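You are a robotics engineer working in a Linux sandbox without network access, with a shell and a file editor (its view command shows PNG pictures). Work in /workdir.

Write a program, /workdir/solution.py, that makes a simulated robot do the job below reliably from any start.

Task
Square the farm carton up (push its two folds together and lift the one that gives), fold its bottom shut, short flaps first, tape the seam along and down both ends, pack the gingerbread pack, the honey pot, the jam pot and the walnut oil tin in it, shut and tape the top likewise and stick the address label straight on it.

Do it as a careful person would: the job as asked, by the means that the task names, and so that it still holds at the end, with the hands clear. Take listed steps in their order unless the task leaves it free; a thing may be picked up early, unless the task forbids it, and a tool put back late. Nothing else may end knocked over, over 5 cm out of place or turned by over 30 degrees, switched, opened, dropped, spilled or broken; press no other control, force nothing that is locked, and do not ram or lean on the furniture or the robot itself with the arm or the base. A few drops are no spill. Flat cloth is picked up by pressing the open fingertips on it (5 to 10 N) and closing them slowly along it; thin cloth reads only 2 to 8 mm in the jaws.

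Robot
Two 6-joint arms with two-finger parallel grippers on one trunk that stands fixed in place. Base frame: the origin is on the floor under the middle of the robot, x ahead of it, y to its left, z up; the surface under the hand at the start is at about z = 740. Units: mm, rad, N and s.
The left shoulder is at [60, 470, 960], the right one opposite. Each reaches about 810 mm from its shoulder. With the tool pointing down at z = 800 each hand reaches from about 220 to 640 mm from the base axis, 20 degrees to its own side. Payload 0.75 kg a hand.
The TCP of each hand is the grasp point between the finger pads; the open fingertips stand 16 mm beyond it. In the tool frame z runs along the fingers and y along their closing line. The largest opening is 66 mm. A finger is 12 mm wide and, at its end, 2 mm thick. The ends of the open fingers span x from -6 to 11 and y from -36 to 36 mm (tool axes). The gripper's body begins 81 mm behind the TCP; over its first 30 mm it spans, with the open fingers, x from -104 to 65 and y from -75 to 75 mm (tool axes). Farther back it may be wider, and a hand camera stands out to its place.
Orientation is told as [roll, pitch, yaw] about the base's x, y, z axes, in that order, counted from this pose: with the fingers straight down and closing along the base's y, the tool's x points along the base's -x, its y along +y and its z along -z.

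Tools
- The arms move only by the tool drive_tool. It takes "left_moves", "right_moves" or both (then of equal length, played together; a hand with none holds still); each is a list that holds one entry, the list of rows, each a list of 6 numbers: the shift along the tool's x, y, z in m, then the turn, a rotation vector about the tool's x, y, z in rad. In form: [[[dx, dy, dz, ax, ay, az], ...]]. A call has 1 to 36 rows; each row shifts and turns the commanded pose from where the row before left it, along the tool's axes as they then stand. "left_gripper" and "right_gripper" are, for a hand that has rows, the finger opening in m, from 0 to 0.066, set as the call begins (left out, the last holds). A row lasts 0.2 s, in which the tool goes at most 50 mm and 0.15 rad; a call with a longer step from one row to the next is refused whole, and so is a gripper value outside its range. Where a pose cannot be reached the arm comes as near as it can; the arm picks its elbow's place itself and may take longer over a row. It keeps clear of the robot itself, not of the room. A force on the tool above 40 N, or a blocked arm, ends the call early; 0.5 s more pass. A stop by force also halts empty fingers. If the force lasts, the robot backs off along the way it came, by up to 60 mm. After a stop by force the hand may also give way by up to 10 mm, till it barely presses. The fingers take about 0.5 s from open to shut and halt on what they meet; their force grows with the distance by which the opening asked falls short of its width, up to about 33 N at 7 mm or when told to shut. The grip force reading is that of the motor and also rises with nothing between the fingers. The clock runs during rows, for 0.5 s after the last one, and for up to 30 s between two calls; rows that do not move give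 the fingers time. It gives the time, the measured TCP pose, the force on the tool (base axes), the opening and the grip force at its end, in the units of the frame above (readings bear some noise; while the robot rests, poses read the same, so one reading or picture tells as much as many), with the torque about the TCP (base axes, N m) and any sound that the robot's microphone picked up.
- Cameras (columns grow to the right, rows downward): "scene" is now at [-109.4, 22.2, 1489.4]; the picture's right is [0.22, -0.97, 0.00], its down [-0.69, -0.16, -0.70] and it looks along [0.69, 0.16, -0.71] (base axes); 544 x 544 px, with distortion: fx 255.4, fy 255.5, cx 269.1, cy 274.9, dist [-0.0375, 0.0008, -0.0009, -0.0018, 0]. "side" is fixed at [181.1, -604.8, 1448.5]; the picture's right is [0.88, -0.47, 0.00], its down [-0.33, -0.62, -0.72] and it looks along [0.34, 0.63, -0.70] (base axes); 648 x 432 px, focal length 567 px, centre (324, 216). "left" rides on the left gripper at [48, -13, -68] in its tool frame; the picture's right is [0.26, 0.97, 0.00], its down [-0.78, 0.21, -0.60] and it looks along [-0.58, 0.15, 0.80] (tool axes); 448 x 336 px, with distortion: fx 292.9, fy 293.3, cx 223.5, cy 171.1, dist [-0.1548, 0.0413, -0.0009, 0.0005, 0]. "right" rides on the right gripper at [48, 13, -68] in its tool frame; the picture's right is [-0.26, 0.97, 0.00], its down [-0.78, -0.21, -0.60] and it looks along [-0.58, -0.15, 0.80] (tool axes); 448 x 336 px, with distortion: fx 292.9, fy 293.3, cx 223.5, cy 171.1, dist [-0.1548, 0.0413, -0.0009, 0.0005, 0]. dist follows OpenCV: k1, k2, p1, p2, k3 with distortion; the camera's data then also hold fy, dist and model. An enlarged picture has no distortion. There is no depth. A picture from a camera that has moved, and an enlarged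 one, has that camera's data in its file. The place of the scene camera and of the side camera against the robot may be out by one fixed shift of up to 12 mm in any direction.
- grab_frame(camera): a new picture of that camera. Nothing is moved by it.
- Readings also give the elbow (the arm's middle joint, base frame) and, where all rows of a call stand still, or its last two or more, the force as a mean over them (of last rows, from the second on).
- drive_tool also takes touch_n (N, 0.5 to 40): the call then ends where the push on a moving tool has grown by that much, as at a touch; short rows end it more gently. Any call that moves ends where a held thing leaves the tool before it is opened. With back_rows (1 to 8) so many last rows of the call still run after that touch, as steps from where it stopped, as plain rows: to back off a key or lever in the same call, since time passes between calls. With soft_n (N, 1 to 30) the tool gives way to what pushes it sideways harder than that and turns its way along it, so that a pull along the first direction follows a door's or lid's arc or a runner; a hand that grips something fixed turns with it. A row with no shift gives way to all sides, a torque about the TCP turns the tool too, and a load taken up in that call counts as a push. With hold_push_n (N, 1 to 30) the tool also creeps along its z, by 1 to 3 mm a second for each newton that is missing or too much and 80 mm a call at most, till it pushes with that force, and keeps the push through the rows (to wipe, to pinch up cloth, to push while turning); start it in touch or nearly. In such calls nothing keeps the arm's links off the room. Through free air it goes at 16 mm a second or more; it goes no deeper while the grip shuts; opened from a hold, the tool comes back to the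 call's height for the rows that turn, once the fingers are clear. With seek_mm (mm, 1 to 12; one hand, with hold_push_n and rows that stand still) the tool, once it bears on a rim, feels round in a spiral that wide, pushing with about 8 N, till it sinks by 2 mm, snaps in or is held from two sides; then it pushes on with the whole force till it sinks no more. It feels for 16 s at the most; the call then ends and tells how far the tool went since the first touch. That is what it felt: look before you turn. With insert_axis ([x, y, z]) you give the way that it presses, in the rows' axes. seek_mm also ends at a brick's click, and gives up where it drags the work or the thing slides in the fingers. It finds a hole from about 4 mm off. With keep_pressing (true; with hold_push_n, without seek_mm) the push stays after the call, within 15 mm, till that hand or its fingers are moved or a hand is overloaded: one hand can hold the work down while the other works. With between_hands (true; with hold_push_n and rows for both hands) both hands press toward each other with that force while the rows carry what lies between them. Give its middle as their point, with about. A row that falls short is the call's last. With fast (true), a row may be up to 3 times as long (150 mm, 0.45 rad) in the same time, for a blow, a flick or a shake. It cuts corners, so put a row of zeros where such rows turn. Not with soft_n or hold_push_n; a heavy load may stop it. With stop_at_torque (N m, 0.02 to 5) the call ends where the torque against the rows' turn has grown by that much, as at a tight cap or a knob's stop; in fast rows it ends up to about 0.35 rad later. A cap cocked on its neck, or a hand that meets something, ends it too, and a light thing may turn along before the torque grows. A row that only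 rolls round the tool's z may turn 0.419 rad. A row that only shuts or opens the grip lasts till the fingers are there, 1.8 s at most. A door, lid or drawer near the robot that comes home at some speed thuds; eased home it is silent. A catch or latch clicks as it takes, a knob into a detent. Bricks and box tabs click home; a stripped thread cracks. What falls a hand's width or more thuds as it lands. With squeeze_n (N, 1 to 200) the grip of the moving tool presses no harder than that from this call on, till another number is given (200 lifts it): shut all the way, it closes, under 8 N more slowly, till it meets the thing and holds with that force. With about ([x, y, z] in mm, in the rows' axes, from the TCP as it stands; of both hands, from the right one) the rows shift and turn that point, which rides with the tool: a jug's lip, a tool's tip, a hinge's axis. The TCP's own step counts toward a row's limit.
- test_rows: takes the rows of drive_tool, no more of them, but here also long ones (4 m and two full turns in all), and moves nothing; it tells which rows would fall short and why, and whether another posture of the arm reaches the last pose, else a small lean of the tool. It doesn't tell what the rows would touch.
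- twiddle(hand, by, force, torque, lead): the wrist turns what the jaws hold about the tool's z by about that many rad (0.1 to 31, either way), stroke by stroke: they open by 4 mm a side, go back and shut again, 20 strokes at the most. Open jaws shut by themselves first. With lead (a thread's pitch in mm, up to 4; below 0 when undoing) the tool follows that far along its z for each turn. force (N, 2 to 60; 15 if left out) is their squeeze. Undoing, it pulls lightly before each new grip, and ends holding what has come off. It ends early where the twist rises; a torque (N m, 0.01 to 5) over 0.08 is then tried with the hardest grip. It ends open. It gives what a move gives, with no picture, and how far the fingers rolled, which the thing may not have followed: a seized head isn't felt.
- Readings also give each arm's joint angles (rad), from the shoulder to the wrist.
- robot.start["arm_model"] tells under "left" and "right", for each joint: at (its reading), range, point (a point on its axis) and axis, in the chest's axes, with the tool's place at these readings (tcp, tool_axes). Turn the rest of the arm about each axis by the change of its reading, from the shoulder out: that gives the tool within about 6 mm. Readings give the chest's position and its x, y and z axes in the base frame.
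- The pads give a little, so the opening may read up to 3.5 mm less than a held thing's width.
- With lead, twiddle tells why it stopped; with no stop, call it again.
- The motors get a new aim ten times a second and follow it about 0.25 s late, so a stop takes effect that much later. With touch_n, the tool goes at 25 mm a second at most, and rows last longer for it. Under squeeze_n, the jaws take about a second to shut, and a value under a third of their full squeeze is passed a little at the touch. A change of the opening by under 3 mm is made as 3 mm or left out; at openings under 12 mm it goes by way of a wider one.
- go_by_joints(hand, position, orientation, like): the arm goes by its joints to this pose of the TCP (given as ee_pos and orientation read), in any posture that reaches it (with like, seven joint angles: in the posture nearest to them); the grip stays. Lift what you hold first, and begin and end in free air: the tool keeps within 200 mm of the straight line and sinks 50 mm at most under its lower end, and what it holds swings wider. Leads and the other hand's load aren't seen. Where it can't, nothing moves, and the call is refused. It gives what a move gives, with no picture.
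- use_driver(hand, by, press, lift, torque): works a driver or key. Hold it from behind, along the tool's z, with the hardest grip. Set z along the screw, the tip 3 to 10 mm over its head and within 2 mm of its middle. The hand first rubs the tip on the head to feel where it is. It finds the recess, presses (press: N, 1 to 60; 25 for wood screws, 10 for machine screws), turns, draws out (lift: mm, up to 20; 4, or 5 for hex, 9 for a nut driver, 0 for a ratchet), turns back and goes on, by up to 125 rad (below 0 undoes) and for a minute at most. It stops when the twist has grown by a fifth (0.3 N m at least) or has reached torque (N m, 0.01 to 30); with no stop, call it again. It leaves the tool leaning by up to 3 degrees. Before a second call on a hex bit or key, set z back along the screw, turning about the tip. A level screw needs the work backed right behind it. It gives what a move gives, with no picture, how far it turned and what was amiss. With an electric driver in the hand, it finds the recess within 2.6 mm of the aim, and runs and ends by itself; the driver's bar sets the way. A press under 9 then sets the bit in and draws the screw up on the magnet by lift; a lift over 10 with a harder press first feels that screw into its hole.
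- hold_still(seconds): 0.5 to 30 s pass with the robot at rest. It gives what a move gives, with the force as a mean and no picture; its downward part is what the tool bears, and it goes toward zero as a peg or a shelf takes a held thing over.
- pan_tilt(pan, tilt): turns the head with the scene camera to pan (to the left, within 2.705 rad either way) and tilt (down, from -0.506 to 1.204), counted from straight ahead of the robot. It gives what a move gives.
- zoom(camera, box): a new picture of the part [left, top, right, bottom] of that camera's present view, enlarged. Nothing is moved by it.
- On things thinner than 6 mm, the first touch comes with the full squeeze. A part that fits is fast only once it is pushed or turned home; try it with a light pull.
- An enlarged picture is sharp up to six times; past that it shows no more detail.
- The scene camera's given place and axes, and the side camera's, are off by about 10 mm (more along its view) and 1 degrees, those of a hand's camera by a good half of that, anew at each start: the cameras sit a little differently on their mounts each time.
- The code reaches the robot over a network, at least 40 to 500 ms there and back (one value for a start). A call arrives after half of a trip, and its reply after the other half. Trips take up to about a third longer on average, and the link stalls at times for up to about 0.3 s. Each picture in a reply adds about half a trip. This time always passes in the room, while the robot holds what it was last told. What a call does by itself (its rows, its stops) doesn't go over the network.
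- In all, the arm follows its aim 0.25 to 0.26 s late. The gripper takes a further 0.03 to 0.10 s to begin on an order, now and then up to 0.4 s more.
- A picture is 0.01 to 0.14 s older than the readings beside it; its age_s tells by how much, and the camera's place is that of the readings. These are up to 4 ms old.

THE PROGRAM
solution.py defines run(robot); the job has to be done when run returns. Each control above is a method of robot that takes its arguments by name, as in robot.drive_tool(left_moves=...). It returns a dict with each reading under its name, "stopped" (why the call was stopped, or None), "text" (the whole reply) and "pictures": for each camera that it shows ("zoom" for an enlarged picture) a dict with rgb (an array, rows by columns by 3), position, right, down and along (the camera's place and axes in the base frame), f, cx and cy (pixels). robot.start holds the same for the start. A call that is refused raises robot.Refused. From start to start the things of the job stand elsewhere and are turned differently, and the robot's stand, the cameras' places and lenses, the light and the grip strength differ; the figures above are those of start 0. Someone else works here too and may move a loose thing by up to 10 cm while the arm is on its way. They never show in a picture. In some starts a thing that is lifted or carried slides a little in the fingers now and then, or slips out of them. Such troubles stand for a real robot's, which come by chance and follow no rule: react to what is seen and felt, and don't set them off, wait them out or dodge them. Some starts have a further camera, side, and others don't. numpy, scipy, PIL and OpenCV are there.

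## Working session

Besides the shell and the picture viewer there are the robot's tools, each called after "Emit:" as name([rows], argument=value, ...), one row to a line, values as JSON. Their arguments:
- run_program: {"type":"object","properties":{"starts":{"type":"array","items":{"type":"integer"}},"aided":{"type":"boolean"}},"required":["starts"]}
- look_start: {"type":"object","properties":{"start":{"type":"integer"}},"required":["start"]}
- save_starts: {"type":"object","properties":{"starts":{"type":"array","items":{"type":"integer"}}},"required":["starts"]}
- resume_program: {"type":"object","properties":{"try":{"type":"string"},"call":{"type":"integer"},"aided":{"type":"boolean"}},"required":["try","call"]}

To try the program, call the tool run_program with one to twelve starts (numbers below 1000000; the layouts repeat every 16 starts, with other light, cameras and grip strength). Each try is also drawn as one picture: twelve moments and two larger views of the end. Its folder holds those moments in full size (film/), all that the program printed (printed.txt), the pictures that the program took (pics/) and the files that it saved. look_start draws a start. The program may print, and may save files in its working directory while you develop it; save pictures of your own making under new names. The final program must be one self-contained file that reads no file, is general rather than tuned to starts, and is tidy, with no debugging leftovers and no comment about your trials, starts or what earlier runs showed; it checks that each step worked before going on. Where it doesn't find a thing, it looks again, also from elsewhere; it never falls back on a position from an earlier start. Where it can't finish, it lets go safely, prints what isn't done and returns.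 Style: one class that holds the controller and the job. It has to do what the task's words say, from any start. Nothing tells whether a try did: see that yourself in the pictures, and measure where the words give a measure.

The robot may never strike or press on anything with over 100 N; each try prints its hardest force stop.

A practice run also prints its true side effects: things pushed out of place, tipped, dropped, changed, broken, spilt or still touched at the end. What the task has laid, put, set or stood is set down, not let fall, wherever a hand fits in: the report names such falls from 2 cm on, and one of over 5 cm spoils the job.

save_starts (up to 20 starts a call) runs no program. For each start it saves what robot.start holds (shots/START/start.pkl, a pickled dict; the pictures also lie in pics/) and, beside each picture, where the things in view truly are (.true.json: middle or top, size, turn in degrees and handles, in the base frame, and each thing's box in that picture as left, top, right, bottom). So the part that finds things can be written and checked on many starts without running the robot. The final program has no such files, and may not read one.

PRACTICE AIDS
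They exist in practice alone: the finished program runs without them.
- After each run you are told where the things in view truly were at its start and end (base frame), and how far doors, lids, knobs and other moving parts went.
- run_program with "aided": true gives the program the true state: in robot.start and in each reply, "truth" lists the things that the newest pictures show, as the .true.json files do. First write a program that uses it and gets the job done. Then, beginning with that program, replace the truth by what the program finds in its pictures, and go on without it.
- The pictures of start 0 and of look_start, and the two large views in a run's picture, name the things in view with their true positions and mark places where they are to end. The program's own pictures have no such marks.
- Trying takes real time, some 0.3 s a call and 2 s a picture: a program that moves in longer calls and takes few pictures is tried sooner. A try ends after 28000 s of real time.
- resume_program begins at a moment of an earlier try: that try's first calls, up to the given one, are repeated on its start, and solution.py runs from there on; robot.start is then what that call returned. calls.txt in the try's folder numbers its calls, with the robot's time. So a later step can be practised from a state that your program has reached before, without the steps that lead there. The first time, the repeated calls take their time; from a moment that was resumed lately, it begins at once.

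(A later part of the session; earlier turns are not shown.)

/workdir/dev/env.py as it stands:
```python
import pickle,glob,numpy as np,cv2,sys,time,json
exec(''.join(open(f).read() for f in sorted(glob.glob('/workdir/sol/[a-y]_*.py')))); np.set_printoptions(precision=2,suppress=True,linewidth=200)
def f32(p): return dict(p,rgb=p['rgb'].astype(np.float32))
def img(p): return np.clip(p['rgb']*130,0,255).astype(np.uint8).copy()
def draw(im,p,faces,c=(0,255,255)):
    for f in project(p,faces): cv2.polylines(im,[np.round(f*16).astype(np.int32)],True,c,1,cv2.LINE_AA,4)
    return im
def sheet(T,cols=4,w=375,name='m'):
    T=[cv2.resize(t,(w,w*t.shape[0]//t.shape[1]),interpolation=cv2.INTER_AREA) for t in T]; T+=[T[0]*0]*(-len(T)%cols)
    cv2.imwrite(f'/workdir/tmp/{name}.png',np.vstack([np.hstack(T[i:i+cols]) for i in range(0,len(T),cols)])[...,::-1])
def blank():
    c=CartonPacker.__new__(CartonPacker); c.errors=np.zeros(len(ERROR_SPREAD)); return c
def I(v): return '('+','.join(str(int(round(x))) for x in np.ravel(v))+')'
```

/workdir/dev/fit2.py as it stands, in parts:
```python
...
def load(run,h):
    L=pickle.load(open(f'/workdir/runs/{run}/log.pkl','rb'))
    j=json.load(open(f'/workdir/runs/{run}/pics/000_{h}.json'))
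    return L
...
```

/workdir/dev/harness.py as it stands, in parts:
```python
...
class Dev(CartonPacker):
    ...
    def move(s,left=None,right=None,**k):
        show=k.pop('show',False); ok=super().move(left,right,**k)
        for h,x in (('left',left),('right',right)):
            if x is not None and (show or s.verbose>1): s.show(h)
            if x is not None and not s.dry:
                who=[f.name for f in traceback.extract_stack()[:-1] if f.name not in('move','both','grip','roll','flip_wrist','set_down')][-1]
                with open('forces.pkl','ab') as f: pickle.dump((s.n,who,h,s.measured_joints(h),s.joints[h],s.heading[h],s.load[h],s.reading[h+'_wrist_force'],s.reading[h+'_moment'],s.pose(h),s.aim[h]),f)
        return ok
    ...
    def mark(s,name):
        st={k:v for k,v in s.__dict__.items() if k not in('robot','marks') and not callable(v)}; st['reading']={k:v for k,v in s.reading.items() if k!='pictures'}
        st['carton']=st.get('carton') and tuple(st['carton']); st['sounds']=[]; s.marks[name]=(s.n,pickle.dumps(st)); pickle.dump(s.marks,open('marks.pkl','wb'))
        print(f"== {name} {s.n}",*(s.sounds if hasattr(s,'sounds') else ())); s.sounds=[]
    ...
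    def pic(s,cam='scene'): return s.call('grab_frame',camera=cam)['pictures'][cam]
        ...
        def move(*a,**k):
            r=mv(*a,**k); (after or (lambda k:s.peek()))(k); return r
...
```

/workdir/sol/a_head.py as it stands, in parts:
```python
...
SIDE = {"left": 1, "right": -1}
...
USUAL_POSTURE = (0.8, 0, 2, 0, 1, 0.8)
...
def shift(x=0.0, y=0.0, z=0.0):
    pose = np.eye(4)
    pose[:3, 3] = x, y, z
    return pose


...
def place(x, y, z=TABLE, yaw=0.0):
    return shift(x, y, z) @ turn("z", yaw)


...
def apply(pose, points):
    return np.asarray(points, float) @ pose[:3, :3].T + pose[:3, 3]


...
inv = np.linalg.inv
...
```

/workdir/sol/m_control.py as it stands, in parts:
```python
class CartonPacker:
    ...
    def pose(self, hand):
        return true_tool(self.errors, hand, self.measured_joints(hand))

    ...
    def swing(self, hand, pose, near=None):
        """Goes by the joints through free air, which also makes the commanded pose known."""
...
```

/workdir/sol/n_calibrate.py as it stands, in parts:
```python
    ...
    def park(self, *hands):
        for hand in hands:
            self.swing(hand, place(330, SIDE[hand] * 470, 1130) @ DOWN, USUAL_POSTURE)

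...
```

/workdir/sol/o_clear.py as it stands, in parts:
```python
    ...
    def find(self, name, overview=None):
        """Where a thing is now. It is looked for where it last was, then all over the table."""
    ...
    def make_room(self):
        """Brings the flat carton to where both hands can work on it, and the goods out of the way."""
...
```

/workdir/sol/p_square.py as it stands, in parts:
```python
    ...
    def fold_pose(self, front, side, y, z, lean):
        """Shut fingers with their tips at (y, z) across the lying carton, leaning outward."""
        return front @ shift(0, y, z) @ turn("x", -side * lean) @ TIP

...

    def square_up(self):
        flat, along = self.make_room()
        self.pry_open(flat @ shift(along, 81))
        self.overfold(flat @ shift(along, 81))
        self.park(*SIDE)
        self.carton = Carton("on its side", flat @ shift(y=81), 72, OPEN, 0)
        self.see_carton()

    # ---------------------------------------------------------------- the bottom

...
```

Emit:
run_program(starts=[1,6,10], aided=true)

```text
start 1: the program ran to its end; ended at 179 s after 113 calls; force stops 0; side effects: fp carton right is still touched; fp carton left is still touched; picture: runs/093_start1/film.png
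truly, at the start (base frame, mm): farm carton middle [450.0, -90.0, 742.0], turned -90.0 degrees; gingerbread pack middle [327.0, 157.0, 761.0], turned 119.0 degrees; farm carton inside top [400.0, -90.0, 823.0], turned -90.0 degrees; honey pot middle [379.0, -433.0, 769.0], turned -105.0 degrees; jam pot middle [498.0, -404.0, 769.0], turned 65.0 degrees; walnut oil tin middle [377.0, 294.0, 774.0], turned -36.0 degrees; address label middle [548.0, 150.0, 815.0], turned -90.0 degrees; farm carton left bottom flap middle [358.0, -60.0, 748.0], turned to 0.0 degrees (shut 90.0, open 0.0); farm carton left wall middle [450.0, -60.0, 748.0], turned to 2.0 degrees (shut 90.0, open 0.0); farm carton front bottom flap middle [354.0, -90.0, 742.0], turned to 0.0 degrees (shut 90.0, open 0.0); farm carton left top flap middle [542.0, -60.0, 748.0], turned to 0.0 degrees (shut 90.0, open 0.0); label feeder middle [581.0, 150.0, 777.0], turned -90.0 degrees; farm carton back bottom flap middle [354.0, -250.0, 751.0], turned to 0.0 degrees (shut 90.0, open 0.0); farm carton back wall middle [450.0, -250.0, 751.0], turned to 178.0 degrees (shut 90.0, open 0.0); farm carton right wall middle [450.0, -280.0, 745.0], turned to 2.0 degrees (shut 90.0, open 0.0); farm carton back top flap middle [546.0, -250.0, 751.0], turned to 0.0 degrees (shut 90.0, open 0.0)
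truly, at the end (base frame, mm): farm carton middle [411.0, -33.0, 786.0], turned -82.0 degrees; gingerbread pack middle [321.0, 381.0, 761.0], turned -179.0 degrees; farm carton inside top [358.0, -8.0, 861.0], turned -82.0 degrees; honey pot middle [350.0, -453.0, 769.0], turned -104.0 degrees; jam pot middle [498.0, -404.0, 769.0], turned 65.0 degrees; walnut oil tin middle [377.0, 294.0, 774.0], turned -36.0 degrees; address label middle [548.0, 150.0, 815.0], turned -90.0 degrees; farm carton left wall middle [406.0, -3.0, 780.0], turned to 2.0 degrees (shut 90.0, open 0.0); farm carton right wall middle [435.0, -205.0, 864.0], turned to 2.0 degrees (shut 90.0, open 0.0); farm carton left bottom flap middle [315.0, -16.0, 781.0], turned to -0.3 degrees (shut 90.0, open 0.0); farm carton right bottom flap middle [343.0, -217.0, 865.0], turned to 0.1 degrees (shut 90.0, open 0.0); farm carton back wall middle [431.0, -175.0, 858.0], turned to 178.0 degrees (shut 90.0, open 0.0); farm carton left top flap middle [498.0, 9.0, 779.0], turned to 0.0 degrees (shut 90.0, open 0.0); farm carton front bottom flap middle [315.0, -46.0, 787.0], turned to 0.7 degrees (shut 90.0, open 0.0); farm carton back bottom flap middle [335.0, -188.0, 859.0], turned to 0.1 degrees (shut 90.0, open 0.0); farm carton front top flap middle [506.0, -20.0, 785.0], turned to 0.2 degrees (shut 90.0, open 0.0)
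truly, parts that move: farm carton left bottom flap turns from 90 (shut) to 0 (open) degrees: 0 at the start, -0.3 to 0 on the way, -0.3 at the end; farm carton left wall turns from 90 (shut) to 0 (open) degrees: 2 at the start, 2 to 2 on the way, 2 at the end; farm carton front bottom flap turns from 90 (shut) to 0 (open) degrees: 0 at the start, 0 to 0.7 on the way, 0.7 at the end; farm carton left top flap turns from 90 (shut) to 0 (open) degrees: 0 at the start, 0 to 0 on the way, 0 at the end; farm carton back bottom flap turns from 90 (shut) to 0 (open) degrees: 0 at the start, 0 to 0.1 on the way, 0.1 at the end; farm carton back wall turns from 90 (shut) to 0 (open) degrees: 178 at the start, 178 to 178 on the way, 178 at the end; farm carton right wall turns from 90 (shut) to 0 (open) degrees: 2 at the start, 2 to 2 on the way, 2 at the end; farm carton back top flap turns from 90 (shut) to 0 (open) degrees: 0 at the start, 0 to 0 on the way, 0 at the end
== cal 61
  #110 run/steps/square_up/overfold STOPPED in row 23 (right hand): the arm was blocked; the commanded pose is now the measure
FAILED squared stopped in row 23 (right hand): the arm was blocked; the commanded pose is now the measured one ['square_up', 'overfold', 'move', 'move']
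#110 l p(385,74,753) e(0,0,0) r(0,0,0) F(0,2,2) w0.0
#110 r p(436,-289,912) e(0,0,0) r(0,0,0) F(5,0,3) w0.0
     bb=0 bt=0 bw=178 fb=1 ft=0 lb=-0 lt=0 lw=2 rw=2 ('(411,-33,786)', -82.0, 23)

start 6: the program ran to its end; ended at 169 s after 130 calls; force stops 1, the hardest at 40 N; side effects: fp carton is still touched; picture: runs/093_start6/film.png
truly, at the start (base frame, mm): farm carton middle [339.0, 80.0, 742.0], turned -99.0 degrees; gingerbread pack middle [251.0, 327.0, 761.0], turned -13.0 degrees; farm carton inside top [290.0, 88.0, 823.0], turned -99.0 degrees; honey pot middle [218.0, -236.0, 769.0], turned 55.0 degrees; jam pot middle [384.0, -225.0, 769.0], turned -70.0 degrees; walnut oil tin middle [313.0, 449.0, 774.0], turned -149.0 degrees; address label middle [383.0, 306.0, 815.0], turned -75.0 degrees; farm carton back wall middle [314.0, -78.0, 751.0], turned to 178.0 degrees (shut 90.0, open 0.0); farm carton back top flap middle [409.0, -93.0, 751.0], turned to 0.0 degrees (shut 90.0, open 0.0); farm carton back bottom flap middle [219.0, -62.0, 751.0], turned to 0.0 degrees (shut 90.0, open 0.0); label feeder middle [415.0, 315.0, 777.0], turned -75.0 degrees; farm carton front top flap middle [434.0, 65.0, 742.0], turned to 0.0 degrees (shut 90.0, open 0.0); farm carton left wall middle [344.0, 110.0, 748.0], turned to 2.0 degrees (shut 90.0, open 0.0); farm carton left top flap middle [435.0, 95.0, 748.0], turned to 0.0 degrees (shut 90.0, open 0.0); farm carton front bottom flap middle [244.0, 95.0, 742.0], turned to 0.0 degrees (shut 90.0, open 0.0); farm carton left bottom flap middle [252.0, 125.0, 748.0], turned to 0.0 degrees (shut 90.0, open 0.0)
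truly, at the end (base frame, mm): farm carton middle [359.0, 44.0, 743.0], turned -90.0 degrees; gingerbread pack middle [251.0, 327.0, 761.0], turned -13.0 degrees; farm carton inside top [310.0, 43.0, 825.0], turned -90.0 degrees; honey pot middle [294.0, -507.0, 769.0], turned 53.0 degrees; jam pot middle [546.0, -283.0, 769.0], turned -70.0 degrees; walnut oil tin middle [313.0, 449.0, 774.0], turned -149.0 degrees; address label middle [383.0, 306.0, 815.0], turned -75.0 degrees; farm carton right wall middle [358.0, -146.0, 744.0], turned to 2.0 degrees (shut 90.0, open 0.0); farm carton left wall middle [359.0, 74.0, 750.0], turned to 2.0 degrees (shut 90.0, open 0.0); farm carton left bottom flap middle [267.0, 75.0, 750.0], turned to 0.3 degrees (shut 90.0, open 0.0); farm carton right bottom flap middle [265.0, -146.0, 744.0], turned to 0.1 degrees (shut 90.0, open 0.0); farm carton back wall middle [358.0, -116.0, 751.0], turned to 178.0 degrees (shut 90.0, open 0.0); farm carton front bottom flap middle [263.0, 45.0, 743.0], turned to 0.1 degrees (shut 90.0, open 0.0); farm carton back bottom flap middle [262.0, -115.0, 750.0], turned to 0.3 degrees (shut 90.0, open 0.0); farm carton left top flap middle [452.0, 73.0, 750.0], turned to 0.0 degrees (shut 90.0, open 0.0); red tape gun middle [396.0, -383.0, 769.0], turned 9.0 degrees
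truly, parts that move: farm carton back wall turns from 90 (shut) to 0 (open) degrees: 178 at the start, 178 to 178 on the way, 178 at the end; farm carton back top flap turns from 90 (shut) to 0 (open) degrees: 0 at the start, 0 to 0 on the way, 0 at the end; farm carton back bottom flap turns from 90 (shut) to 0 (open) degrees: 0 at the start, 0 to 0.5 on the way, 0.3 at the end; farm carton front top flap turns from 90 (shut) to 0 (open) degrees: 0 at the start, 0 to 0.1 on the way, 0.1 at the end; farm carton left wall turns from 90 (shut) to 0 (open) degrees: 2 at the start, 2 to 2 on the way, 2 at the end; farm carton left top flap turns from 90 (shut) to 0 (open) degrees: 0 at the start, 0 to 0 on the way, 0 at the end; farm carton front bottom flap turns from 90 (shut) to 0 (open) degrees: 0 at the start, 0 to 0.1 on the way, 0.1 at the end; farm carton left bottom flap turns from 90 (shut) to 0 (open) degrees: 0 at the start, 0 to 0.4 on the way, 0.3 at the end
== cal 61
  #85 square_up/make_room/move_aside/pick/pick STOPPED in row 6 (right hand): the held thing left the tool; the commanded pose is now the
  #127 run/steps/square_up/pry_open STOPPED in row 9 (right hand): the force on the tool passed its limit at 40 N (the reading
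FAILED squared stopped in row 9 (right hand): the force on the tool passed its limit at 40 N (the readings are from ['square_up', 'pry_open', 'move', 'move']
#127 l p(324,165,754) e(0,0,0) r(0,0,0) F(1,4,6) w0.0
#127 r p(329,-233,757) e(0,0,0) r(0,0,0) F(0,1,-1) w0.0
     bb=0 bt=0 bw=178 fb=0 ft=0 lb=0 lt=0 lw=2 ('(359,44,743)', -90.0, 1)

start 10: the program ran to its end; ended at 152 s after 98 calls; force stops 0; side effects: fp carton right is still touched; fp carton left is still touched; picture: runs/093_start10/film.png
truly, at the start (base frame, mm): farm carton middle [274.0, -55.0, 742.0], turned -68.0 degrees; gingerbread pack middle [279.0, 168.0, 761.0], turned 160.0 degrees; farm carton inside top [228.0, -74.0, 823.0], turned -68.0 degrees; honey pot middle [214.0, -417.0, 769.0], turned 2.0 degrees; jam pot middle [308.0, -415.0, 769.0], turned -97.0 degrees; walnut oil tin middle [340.0, 261.0, 774.0], turned 65.0 degrees; address label middle [539.0, 67.0, 815.0], turned -81.0 degrees; farm carton back wall middle [334.0, -203.0, 751.0], turned to 178.0 degrees (shut 90.0, open 0.0); farm carton left top flap middle [348.0, 8.0, 748.0], turned to 0.0 degrees (shut 90.0, open 0.0); farm carton back top flap middle [424.0, -166.0, 751.0], turned to 0.0 degrees (shut 90.0, open 0.0); farm carton front top flap middle [363.0, -18.0, 742.0], turned to 0.0 degrees (shut 90.0, open 0.0); farm carton back bottom flap middle [245.0, -239.0, 751.0], turned to 0.0 degrees (shut 90.0, open 0.0); farm carton left wall middle [262.0, -27.0, 748.0], turned to 2.0 degrees (shut 90.0, open 0.0); label feeder middle [572.0, 72.0, 777.0], turned -81.0 degrees; farm carton left bottom flap middle [177.0, -62.0, 748.0], turned to 0.0 degrees (shut 90.0, open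 0.0); leaflet middle [679.0, -241.0, 873.0], turned -104.0 degrees
truly, at the end (base frame, mm): farm carton middle [382.0, -52.0, 788.0], turned -80.0 degrees; gingerbread pack middle [305.0, 353.0, 761.0], turned 179.0 degrees; farm carton inside top [325.0, -30.0, 861.0], turned -80.0 degrees; honey pot middle [214.0, -417.0, 769.0], turned 2.0 degrees; jam pot middle [308.0, -415.0, 769.0], turned -97.0 degrees; walnut oil tin middle [340.0, 261.0, 774.0], turned 65.0 degrees; address label middle [539.0, 67.0, 815.0], turned -81.0 degrees; farm carton left wall middle [377.0, -22.0, 782.0], turned to 2.0 degrees (shut 90.0, open 0.0); farm carton right wall middle [411.0, -223.0, 865.0], turned to 2.0 degrees (shut 90.0, open 0.0); farm carton left top flap middle [468.0, -5.0, 785.0], turned to 0.3 degrees (shut 90.0, open 0.0); farm carton back wall middle [406.0, -193.0, 859.0], turned to 178.0 degrees (shut 90.0, open 0.0); farm carton front top flap middle [477.0, -34.0, 791.0], turned to 0.0 degrees (shut 90.0, open 0.0); farm carton left bottom flap middle [286.0, -39.0, 779.0], turned to 0.0 degrees (shut 90.0, open 0.0); farm carton back top flap middle [501.0, -176.0, 863.0], turned to 0.0 degrees (shut 90.0, open 0.0); farm carton front bottom flap middle [288.0, -69.0, 785.0], turned to 0.2 degrees (shut 90.0, open 0.0); farm carton back bottom flap middle [311.0, -211.0, 856.0], turned to 0.0 degrees (shut 90.0, open 0.0)
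truly, parts that move: farm carton back wall turns from 90 (shut) to 0 (open) degrees: 178 at the start, 178 to 178 on the way, 178 at the end; farm carton left top flap turns from 90 (shut) to 0 (open) degrees: 0 at the start, 0 to 0.4 on the way, 0.3 at the end; farm carton back top flap turns from 90 (shut) to 0 (open) degrees: 0 at the start, 0 to 0 on the way, 0 at the end; farm carton front top flap turns from 90 (shut) to 0 (open) degrees: 0 at the start, 0 to 0 on the way, 0 at the end; farm carton back bottom flap turns from 90 (shut) to 0 (open) degrees: 0 at the start, 0 to 0 on the way, 0 at the end; farm carton left wall turns from 90 (shut) to 0 (open) degrees: 2 at the start, 2 to 2 on the way, 2 at the end; farm carton left bottom flap turns from 90 (shut) to 0 (open) degrees: 0 at the start, 0 to 0 on the way, 0 at the end; farm carton front bottom flap turns from 90 (shut) to 0 (open) degrees: 0 at the start, 0 to 0.2 on the way, 0.2 at the end
== cal 61
  #95 run/steps/square_up/overfold STOPPED in row 23 (right hand): the arm was blocked; the commanded pose is now the measure
FAILED squared stopped in row 23 (right hand): the arm was blocked; the commanded pose is now the measured one ['square_up', 'overfold', 'move', 'move']
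#95 l p(378,61,755) e(0,0,0) r(0,0,0) F(1,0,-1) w0.0
#95 r p(436,-299,912) e(0,0,0) r(0,0,0) F(4,1,2) w0.0
     bb=0 bt=0 bw=178 fb=0 ft=0 lb=0 lt=0 lw=2 ('(382,-52,788)', -80.0, 23)
```

```bash
cd /workdir
cat > tmp/f.py <<'E'
exec(open('/workdir/dev/env.py').read())
for fn in sorted(glob.glob(f'/workdir/runs/{sys.argv[1]}*/forces.pkl')):
    f=open(fn,'rb'); print(fn.split('/')[-2]); last=None
    while True:
        try: n,who,h,qm,q,hd,load,F,M,p,a=pickle.load(f)
        except EOFError: break
        if who in sys.argv[2:]: print(('\n' if n!=last else '')+f" {n} {h[0]} tip{I(apply(p,(0,0,16)))} e{I(apply(p,(0,0,16))-apply(a,(0,0,16)))} F{I(F)}",end=''); last=n
    print()
E
python3 tmp/f.py 093 pry_open overfold
```

```text
093_start1

 105 l tip(378,63,762) e(-2,-1,0) F(-2,2,3) 105 r tip(411,-345,762) e(1,0,0) F(4,-2,4)
 106 l tip(380,60,741) e(0,-4,5) F(-7,9,11) 106 r tip(407,-341,745) e(-3,0,-1) F(-6,-2,4)
 107 r tip(407,-322,745) e(-1,-3,-1) F(-8,-4,4)
 108 r tip(416,-318,744) e(9,-23,-2) F(-5,-26,11)
 109 r tip(415,-314,778) e(9,-24,-3) F(1,-25,-5)
093_start10

 90 l tip(373,53,762) e(-3,-1,0) F(-1,0,2) 90 r tip(413,-353,762) e(-1,0,0) F(4,0,3)
 91 l tip(375,51,741) e(-1,-4,5) F(-8,10,14) 91 r tip(409,-349,745) e(-5,0,-1) F(-5,-1,4)
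 92 r tip(409,-329,744) e(-3,-1,-2) F(0,-4,1)
 93 r tip(413,-326,742) e(3,-22,-5) F(-4,-22,4)
 94 r tip(416,-324,778) e(6,-26,-3) F(5,-24,-4)
093_start6

 124 l tip(318,156,761) e(-2,1,-1) F(-1,2,3) 124 r tip(322,-255,762) e(-2,0,0) F(2,1,3)
 125 l tip(322,155,741) e(2,0,5) F(-11,16,25) 125 r tip(325,-250,746) e(1,1,-1) F(-4,-2,5)
 126 r tip(325,-229,747) e(1,0,0) F(-4,-3,4)
```

```bash
cd /workdir
python3 - <<'E'
s=open('sol/p_square.py').read()
print(s[s.index("    def square_up"):s.index("    # ---------------------------------------------------------------- the bottom")])
E
dev/b 1 <<'E'
def run(robot):
    d=Dev(robot,'093_start1','cal')
    if d.dry: d.things['flat carton']=place(400,-100)
    d.flat,d.along=d.make_room(); d.mark('room')
    def trial(lean,z,force):
        front=d.find('flat carton')@shift(d.along,81)
        L=lambda y,z: d.fold_pose(front,1,y,z,35)
        R=lambda y,z,l=lean: d.fold_pose(front,-1,y,z,l)
        d.swing('left',L(122,130),USUAL_POSTURE); d.swing('right',R(-288,130),USUAL_POSTURE)
        d.move(L(120,22),R(-288,22),grip={'left':0,'right':0},step=25)
        d.move(L(120,-3),R(-284,z),step=6,wait=1)
        d.move(right=R(-264,z),step=5)
        for y in range(-260,-230,4):
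            d.move(right=R(y,z),step=3,wait=1)
            if d.reading['right_wrist_force'][1]<-force: break
        tip=lambda h: apply(inv(front)@d.pose(h),(0,0,16))
        d.pic(); print(lean,z,force,'y',y,'tips',I(tip('left')),I(tip('right')),I(d.reading['right_wrist_force']),[t['now'] for k,t in d.seen.items() if k.endswith('left wall')],end=' -> ')
        d.move(right=[R(y+1,z+15),R(y+4,z+35,lean+4)],step=4,wait=1)
        d.pic(); print(I(tip('right')),I(d.reading['right_wrist_force']),[t['now'] for k,t in d.seen.items() if k.endswith('left wall')])
        d.move(right=[R(y,z+15),R(-266,z+6),R(-284,z+4)],step=5)
        d.move(L(124,60),R(-288,60),step=15); d.park(*SIDE)
    for a in ((14,4,12),(14,4,18),(6,4,14),(20,4,14),(14,7,14),(30,10,14)):
        try: trial(*a)
        except Stopped as e: print(a,e); d.move(shift(z=80)@d.aim['left'],shift(z=80)@d.aim['right']); d.park(*SIDE)
E
```

```text
    def square_up(self):
        flat, along = self.make_room()
        self.pry_open(flat @ shift(along, 81))
        self.overfold(flat @ shift(along, 81))
        self.park(*SIDE)
        self.carton = Carton("on its side", flat @ shift(y=81), 72, OPEN, 0)
        self.see_carton()


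dry ok
resume 093_start1 61
```

Emit:
resume_program(try="093_start1", call=61, aided=true)

```text
start 1: the program ran to its end; ended at 325 s after 135 calls; force stops 0; side effects: none; picture: runs/094_start1/film.png
truly, at the start (base frame, mm): farm carton middle [450.0, -90.0, 742.0], turned -90.0 degrees; gingerbread pack middle [327.0, 157.0, 761.0], turned 119.0 degrees; farm carton inside top [400.0, -90.0, 823.0], turned -90.0 degrees; honey pot middle [379.0, -433.0, 769.0], turned -105.0 degrees; jam pot middle [498.0, -404.0, 769.0], turned 65.0 degrees; walnut oil tin middle [377.0, 294.0, 774.0], turned -36.0 degrees; address label middle [548.0, 150.0, 815.0], turned -90.0 degrees; farm carton left bottom flap middle [358.0, -60.0, 748.0], turned to 0.0 degrees (shut 90.0, open 0.0); farm carton left wall middle [450.0, -60.0, 748.0], turned to 2.0 degrees (shut 90.0, open 0.0); farm carton front bottom flap middle [354.0, -90.0, 742.0], turned to 0.0 degrees (shut 90.0, open 0.0); farm carton left top flap middle [542.0, -60.0, 748.0], turned to 0.0 degrees (shut 90.0, open 0.0); label feeder middle [581.0, 150.0, 777.0], turned -90.0 degrees; farm carton back bottom flap middle [354.0, -250.0, 751.0], turned to 0.0 degrees (shut 90.0, open 0.0); farm carton back wall middle [450.0, -250.0, 751.0], turned to 178.0 degrees (shut 90.0, open 0.0); farm carton right wall middle [450.0, -280.0, 745.0], turned to 2.0 degrees (shut 90.0, open 0.0); farm carton back top flap middle [546.0, -250.0, 751.0], turned to 0.0 degrees (shut 90.0, open 0.0)
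truly, at the end (base frame, mm): farm carton middle [408.0, -15.0, 742.0], turned -91.0 degrees; gingerbread pack middle [321.0, 381.0, 761.0], turned -179.0 degrees; farm carton inside top [359.0, -13.0, 823.0], turned -91.0 degrees; honey pot middle [350.0, -452.0, 769.0], turned -104.0 degrees; jam pot middle [498.0, -404.0, 769.0], turned 65.0 degrees; walnut oil tin middle [377.0, 294.0, 774.0], turned -36.0 degrees; address label middle [548.0, 150.0, 815.0], turned -90.0 degrees; red tape gun middle [469.0, -563.0, 769.0], turned 5.0 degrees
truly, parts that move: farm carton left bottom flap turns from 90 (shut) to 0 (open) degrees: 0 at the start, 0 to 0.1 on the way, 0.1 at the end; farm carton left wall turns from 90 (shut) to 0 (open) degrees: 2 at the start, 2 to 13 on the way, 2 at the end; farm carton front bottom flap turns from 90 (shut) to 0 (open) degrees: 0 at the start, 0 to 0.4 on the way, 0.2 at the end; farm carton left top flap turns from 90 (shut) to 0 (open) degrees: 0 at the start, 0 to 0.3 on the way, 0.3 at the end; farm carton back bottom flap turns from 90 (shut) to 0 (open) degrees: 0 at the start, 0 to 0.3 on the way, 0.3 at the end; farm carton back wall turns from 90 (shut) to 0 (open) degrees: 178 at the start, 167 to 178 on the way, 178 at the end; farm carton right wall turns from 90 (shut) to 0 (open) degrees: 2 at the start, 2 to 13 on the way, 2 at the end; farm carton back top flap turns from 90 (shut) to 0 (open) degrees: 0 at the start, 0 to 0.2 on the way, 0.2 at the end
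== room 102
14 4 12 y -256 tips (1,117,1) (3,-266,4) (-8,-14,5) [2.0] -> (2,-263,37) (9,-9,-6) [2.0]
14 4 18 y -248 tips (4,118,0) (5,-265,4) (-10,-22,10) [2.0] -> (2,-262,36) (11,-11,-4) [2.0]
6 4 14 y -256 tips (2,117,1) (1,-266,4) (-9,-14,4) [2.0] -> (0,-263,37) (9,-7,-5) [2.0]
20 4 14 y -252 tips (4,119,0) (4,-264,3) (-9,-16,8) [2.0] -> (2,-261,36) (10,-9,-4) [2.0]
14 7 14 y -252 tips (5,118,0) (5,-264,6) (-8,-16,7) [2.0] -> (1,-260,38) (10,-6,-6) [13.0]
30 10 14 y -256 tips (3,117,1) (3,-266,8) (-12,-16,8) [2.0] -> (1,-264,41) (8,-9,-5) [2.0]
```

```bash
cd /workdir
dev/b 1 <<'E'
def run(robot):
    d=Dev(robot,'094_start1','room')
    if d.dry: d.things['flat carton']=place(400,-100)
    def trial(lean,z,force,ll=35):
        front=d.find('flat carton')@shift(d.along,81)
        L=lambda y,z: d.fold_pose(front,1,y,z,ll)
        R=lambda y,z,l=lean: d.fold_pose(front,-1,y,z,l)
        tip=lambda h: apply(inv(front)@d.pose(h),(0,0,16))
        lw=lambda: (d.pic(),[t['now'] if 'back' not in k else 180-t['now'] for k,t in d.seen.items() if k.endswith('wall')][:1])[1]
        d.swing('left',L(122,100),USUAL_POSTURE); d.swing('right',R(-288,100),USUAL_POSTURE)
        d.move(L(114,22),R(-284,22),grip={'left':0,'right':0},step=25)
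        d.move(L(114,-3),R(-284,-4),step=5,wait=1); z0=tip('right')[2]
        d.move(right=[R(-284,z0+z),R(-264,z0+z)],step=4)
        for y in range(-256,-220,4):
            d.move(right=R(y,z0+z),step=3,wait=1)
            if d.reading['right_wrist_force'][1]<-force: break
        print((lean,z,force,ll),'z0 %.1f y'%z0,y,'L',tip('left')[1:],'R',tip('right')[1:]-(0,z0),'F',I(d.reading['right_wrist_force'][1]),end=' -> ')
        d.move(right=R(y+3,z0+z+25),step=4,wait=1)
        print(I(tip('right')[1:]),I(d.reading['right_wrist_force'][1]),lw())
        d.move(right=[R(y,z+8),R(-262,z+4),R(-284,z+4)],step=5)
        d.move(L(124,60),R(-288,60),step=15); d.park(*SIDE)
    for a in ((14,5,24),(14,7,24),(14,9,24),(14,11,24),(30,5,24),(30,7,24),(30,9,24),(30,11,24),(0,7,24),(0,10,24)):
        try: trial(*a)
        except Stopped as e: print(a,e); d.move(shift(z=80)@d.aim['left'],shift(z=80)@d.aim['right']); d.park(*SIDE)
E
```

```text
dry ok
resume 094_start1 102
```

```bash
cd /workdir; ls sol dev; wc -l sol/*.py; tail -60 solution.py
```

```text
dev:
b
calfit.py
design.py
dry.py
dry2.py
env.py
fit.py
fit2.py
fitcal.py
fric.py
harness.py
lay.pkl
layouts.py
lib.py
mk
mklay.py
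mock.py
over.py
packopt.py
snaps.py
strain.py
vis.py

sol:
a_head.py
b_see.py
c_find.py
c_fold.py
d_room.py
m_control.py
n_calibrate.py
n_watch.py
o_clear.py
p_square.py
r_tape.py
s_pack.py
t_label.py
y_job.py
  196 sol/a_head.py
  106 sol/b_see.py
  115 sol/c_find.py
   71 sol/c_fold.py
   50 sol/d_room.py
  139 sol/m_control.py
   84 sol/n_calibrate.py
   40 sol/n_watch.py
  211 sol/o_clear.py
  210 sol/p_square.py
   70 sol/r_tape.py
   99 sol/s_pack.py
   37 sol/t_label.py
   26 sol/y_job.py
 1454 total
        want=s.carton._replace(**k)
        if s.dry: s.carton=want; return want.pose
        try: return super().see_carton(**k)
        finally:
            c=s.carton; s.snap('carton',(tuple(want),tuple(c))); t=s.seen.get('farm carton')
            e=t and I(min((apply(c.pose,(0,y,0))[:2]-s.centre('farm carton')[:2] for y in ((0,) if c.posture=='on its side' else (-82,82))),key=np.linalg.norm))
            if s.verbose or c.match<0.98: print('  ',s.n,c.posture[-6:],P(c.pose),round(c.corner),I(c.flaps),'%.3f'%c.match,e or '',s.state() if s.verbose>1 else '')
    def see_gun(s):
        if s.dry: return
        g=s.gun_grip
        try: super().see_gun()
        finally:
            s.snap('gun',(g,s.gun_grip)); G=s.pose('right')@inv(s.gun_grip); t=s.seen.get('red tape gun')
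            print('    gun',I(s.gun_grip[:3,3]),I(np.degrees(rotation_vector(s.gun_grip@inv(g)))),t and I(apply(G,(-141,50,0))-s.centre('red tape gun')))
    def trace(s,fn,*a,after=None,**k):
        mv=s.move; v=s.verbose; s.verbose=2
        def move(*a,**k):
            r=mv(*a,**k); (after or (lambda k:s.peek()))(k); return r
        s.move=move
        try: return fn(*a,**k)
        finally: del s.move; s.verbose=v
    def goods(s,box=None):
        s.pic(); box=np.eye(4) if box is None else box
        print('    ',*[f"{k[:3]}{I(apply(inv(box),s.centre(k)))}y{t['yaw']:.0f}t{t['tilt']}" for k,t in s.seen.items() if k in GOODS])
    def steps(s,first=None,last=None):
        S=dict(cal=s.begin,squared=s.square_up,standing=s.stand_bottom_up,shut=s.shut_bottom,taped=s.tape,over=s.turn_over,packed=s.pack_all,topshut=s.close_top,taped2=s.tape,label=s.stick_label)
        K=list(S)
        for k in K[K.index(first)+1 if first else 0:K.index(last)+1 if last else None]:
            try: S[k]()
            except Failed as e:
                if s.dry: raise
                print('FAILED',k,*getattr(s,'sounds',()),str(e)[:100],[f.name for f in traceback.extract_tb(e.__traceback__)][1:]); [s.show(h) for h in SIDE]; s.peek(); s.look((350,-20,850),260)
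                if 'side' in s.robot.start.get('pictures',{}): s.pic('side')
                return
            if k!='cal': s.mark(k)
        s.peek(); s.look((350,-20,850),230)
def run(robot):
    d=Dev(robot,'094_start1','room')
    if d.dry: d.things['flat carton']=place(400,-100)
    def trial(lean,z,force,ll=35):
        front=d.find('flat carton')@shift(d.along,81)
        L=lambda y,z: d.fold_pose(front,1,y,z,ll)
        R=lambda y,z,l=lean: d.fold_pose(front,-1,y,z,l)
        tip=lambda h: apply(inv(front)@d.pose(h),(0,0,16))
        lw=lambda: (d.pic(),[t['now'] if 'back' not in k else 180-t['now'] for k,t in d.seen.items() if k.endswith('wall')][:1])[1]
        d.swing('left',L(122,100),USUAL_POSTURE); d.swing('right',R(-288,100),USUAL_POSTURE)
        d.move(L(114,22),R(-284,22),grip={'left':0,'right':0},step=25)
        d.move(L(114,-3),R(-284,-4),step=5,wait=1); z0=tip('right')[2]
        d.move(right=[R(-284,z0+z),R(-264,z0+z)],step=4)
        for y in range(-256,-220,4):
            d.move(right=R(y,z0+z),step=3,wait=1)
            if d.reading['right_wrist_force'][1]<-force: break
        print((lean,z,force,ll),'z0 %.1f y'%z0,y,'L',tip('left')[1:],'R',tip('right')[1:]-(0,z0),'F',I(d.reading['right_wrist_force'][1]),end=' -> ')
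        d.move(right=R(y+3,z0+z+25),step=4,wait=1)
        print(I(tip('right')[1:]),I(d.reading['right_wrist_force'][1]),lw())
        d.move(right=[R(y,z+8),R(-262,z+4),R(-284,z+4)],step=5)
        d.move(L(124,60),R(-288,60),step=15); d.park(*SIDE)
    for a in ((14,5,24),(14,7,24),(14,9,24),(14,11,24),(30,5,24),(30,7,24),(30,9,24),(30,11,24),(0,7,24),(0,10,24)):
        try: trial(*a)
        except Stopped as e: print(a,e); d.move(shift(z=80)@d.aim['left'],shift(z=80)@d.aim['right']); d.park(*SIDE)
```

Emit:
resume_program(try="094_start1", call=102, aided=true)

```text
start 1: the program ran to its end; ended at 499 s after 184 calls; force stops 1, the hardest at 40 N; side effects: none; picture: runs/095_start1/film.png
truly, at the start (base frame, mm): farm carton middle [450.0, -90.0, 742.0], turned -90.0 degrees; gingerbread pack middle [327.0, 157.0, 761.0], turned 119.0 degrees; farm carton inside top [400.0, -90.0, 823.0], turned -90.0 degrees; honey pot middle [379.0, -433.0, 769.0], turned -105.0 degrees; jam pot middle [498.0, -404.0, 769.0], turned 65.0 degrees; walnut oil tin middle [377.0, 294.0, 774.0], turned -36.0 degrees; address label middle [548.0, 150.0, 815.0], turned -90.0 degrees; farm carton left bottom flap middle [358.0, -60.0, 748.0], turned to 0.0 degrees (shut 90.0, open 0.0); farm carton left wall middle [450.0, -60.0, 748.0], turned to 2.0 degrees (shut 90.0, open 0.0); farm carton front bottom flap middle [354.0, -90.0, 742.0], turned to 0.0 degrees (shut 90.0, open 0.0); farm carton left top flap middle [542.0, -60.0, 748.0], turned to 0.0 degrees (shut 90.0, open 0.0); label feeder middle [581.0, 150.0, 777.0], turned -90.0 degrees; farm carton back bottom flap middle [354.0, -250.0, 751.0], turned to 0.0 degrees (shut 90.0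, open 0.0); farm carton back wall middle [450.0, -250.0, 751.0], turned to 178.0 degrees (shut 90.0, open 0.0); farm carton right wall middle [450.0, -280.0, 745.0], turned to 2.0 degrees (shut 90.0, open 0.0); farm carton back top flap middle [546.0, -250.0, 751.0], turned to 0.0 degrees (shut 90.0, open 0.0)
truly, at the end (base frame, mm): farm carton middle [465.0, 226.0, 824.0], turned -105.0 degrees; gingerbread pack middle [321.0, 381.0, 761.0], turned -179.0 degrees; farm carton inside top [396.0, 228.0, 891.0], turned -105.0 degrees; honey pot middle [350.0, -452.0, 769.0], turned -104.0 degrees; jam pot middle [498.0, -404.0, 769.0], turned 65.0 degrees; walnut oil tin middle [379.0, 299.0, 774.0], turned -34.0 degrees; address label middle [548.0, 151.0, 815.0], turned -90.0 degrees; farm carton left bottom flap middle [384.0, 281.0, 817.0], turned to -0.9 degrees (shut 90.0, open 0.0); farm carton left wall middle [470.0, 253.0, 837.0], turned to 2.0 degrees (shut 90.0, open 0.0); farm carton front bottom flap middle [375.0, 254.0, 804.0], turned to 1.2 degrees (shut 90.0, open 0.0); red tape gun middle [469.0, -563.0, 769.0], turned 5.0 degrees; farm carton left top flap middle [556.0, 226.0, 858.0], turned to 0.3 degrees (shut 90.0, open 0.0)
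truly, parts that move: farm carton left bottom flap turns from 90 (shut) to 0 (open) degrees: 0 at the start, -1.3 to 0.1 on the way, -0.9 at the end; farm carton left wall turns from 90 (shut) to 0 (open) degrees: 2 at the start, 2 to 2.1 on the way, 2 at the end; farm carton front bottom flap turns from 90 (shut) to 0 (open) degrees: 0 at the start, 0 to 1.8 on the way, 1.2 at the end; farm carton left top flap turns from 90 (shut) to 0 (open) degrees: 0 at the start, -3.4 to 1.4 on the way, 0.3 at the end; farm carton back bottom flap turns from 90 (shut) to 0 (open) degrees: 0 at the start, -7.7 to 0 on the way, -1 at the end; farm carton back wall turns from 90 (shut) to 0 (open) degrees: 178 at the start, 177.9 to 178 on the way, 178 at the end; farm carton right wall turns from 90 (shut) to 0 (open) degrees: 2 at the start, 2 to 2.1 on the way, 2 at the end; farm carton back top flap turns from 90 (shut) to 0 (open) degrees: 0 at the start, 0 to 0.1 on the way, 0.1 at the end
(14, 5, 24, 35) z0 -0.6 y -244 L [114.51  -0.07] R [-268.56    4.11] F (-28) -> (-266,27) (-25) [2.0]
(14, 7, 24, 35) z0 -0.9 y -224 L [112.33   0.06] R [-234.22    4.42] F (-17) -> (-235,21) (-13) [2.0]
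(14, 9, 24, 35) z0 -1.2 y -224 L [114.5    0.26] R [-238.57    1.92] F (-20) -> (-239,20) (-13) [2.0]
(14, 11, 24, 35) z0 -0.8 y -224 L [115.01   0.22] R [-236.71    5.14] F (-21) -> (-235,23) (-13) [2.0]
  #194 run/trial STOPPED in row 3 (right hand): the force on the tool passed its limit at 40 N (the reading
(30, 5, 24) stopped in row 3 (right hand): the force on the tool passed its limit at 40 N (the readings are from after the stop); the commanded pose is now the measured one
(30, 7, 24, 35) z0 -0.4 y -240 L [113.94   2.48] R [-252.53   -0.27] F (-27) -> (-243,25) (-7) [2.0]
(30, 9, 24, 35) z0 0.1 y -248 L [114.18   4.17] R [-260.99    1.83] F (-27) -> (-252,26) (-9) [2.0]
(30, 11, 24, 35) z0 -0.7 y -248 L [116.46   3.27] R [-257.76    7.36] F (-25) -> (-250,29) (-7) [2.0]
(0, 7, 24, 35) z0 -0.8 y -224 L [112.07   0.2 ] R [-232.99    0.31] F (-26) -> (-220,33) (2) [2.0]
(0, 10, 24, 35) z0 -0.4 y -224 L [112.93   0.54] R [-223.75   11.76] F (-19) -> (-221,35) (-2) [2.0]
```

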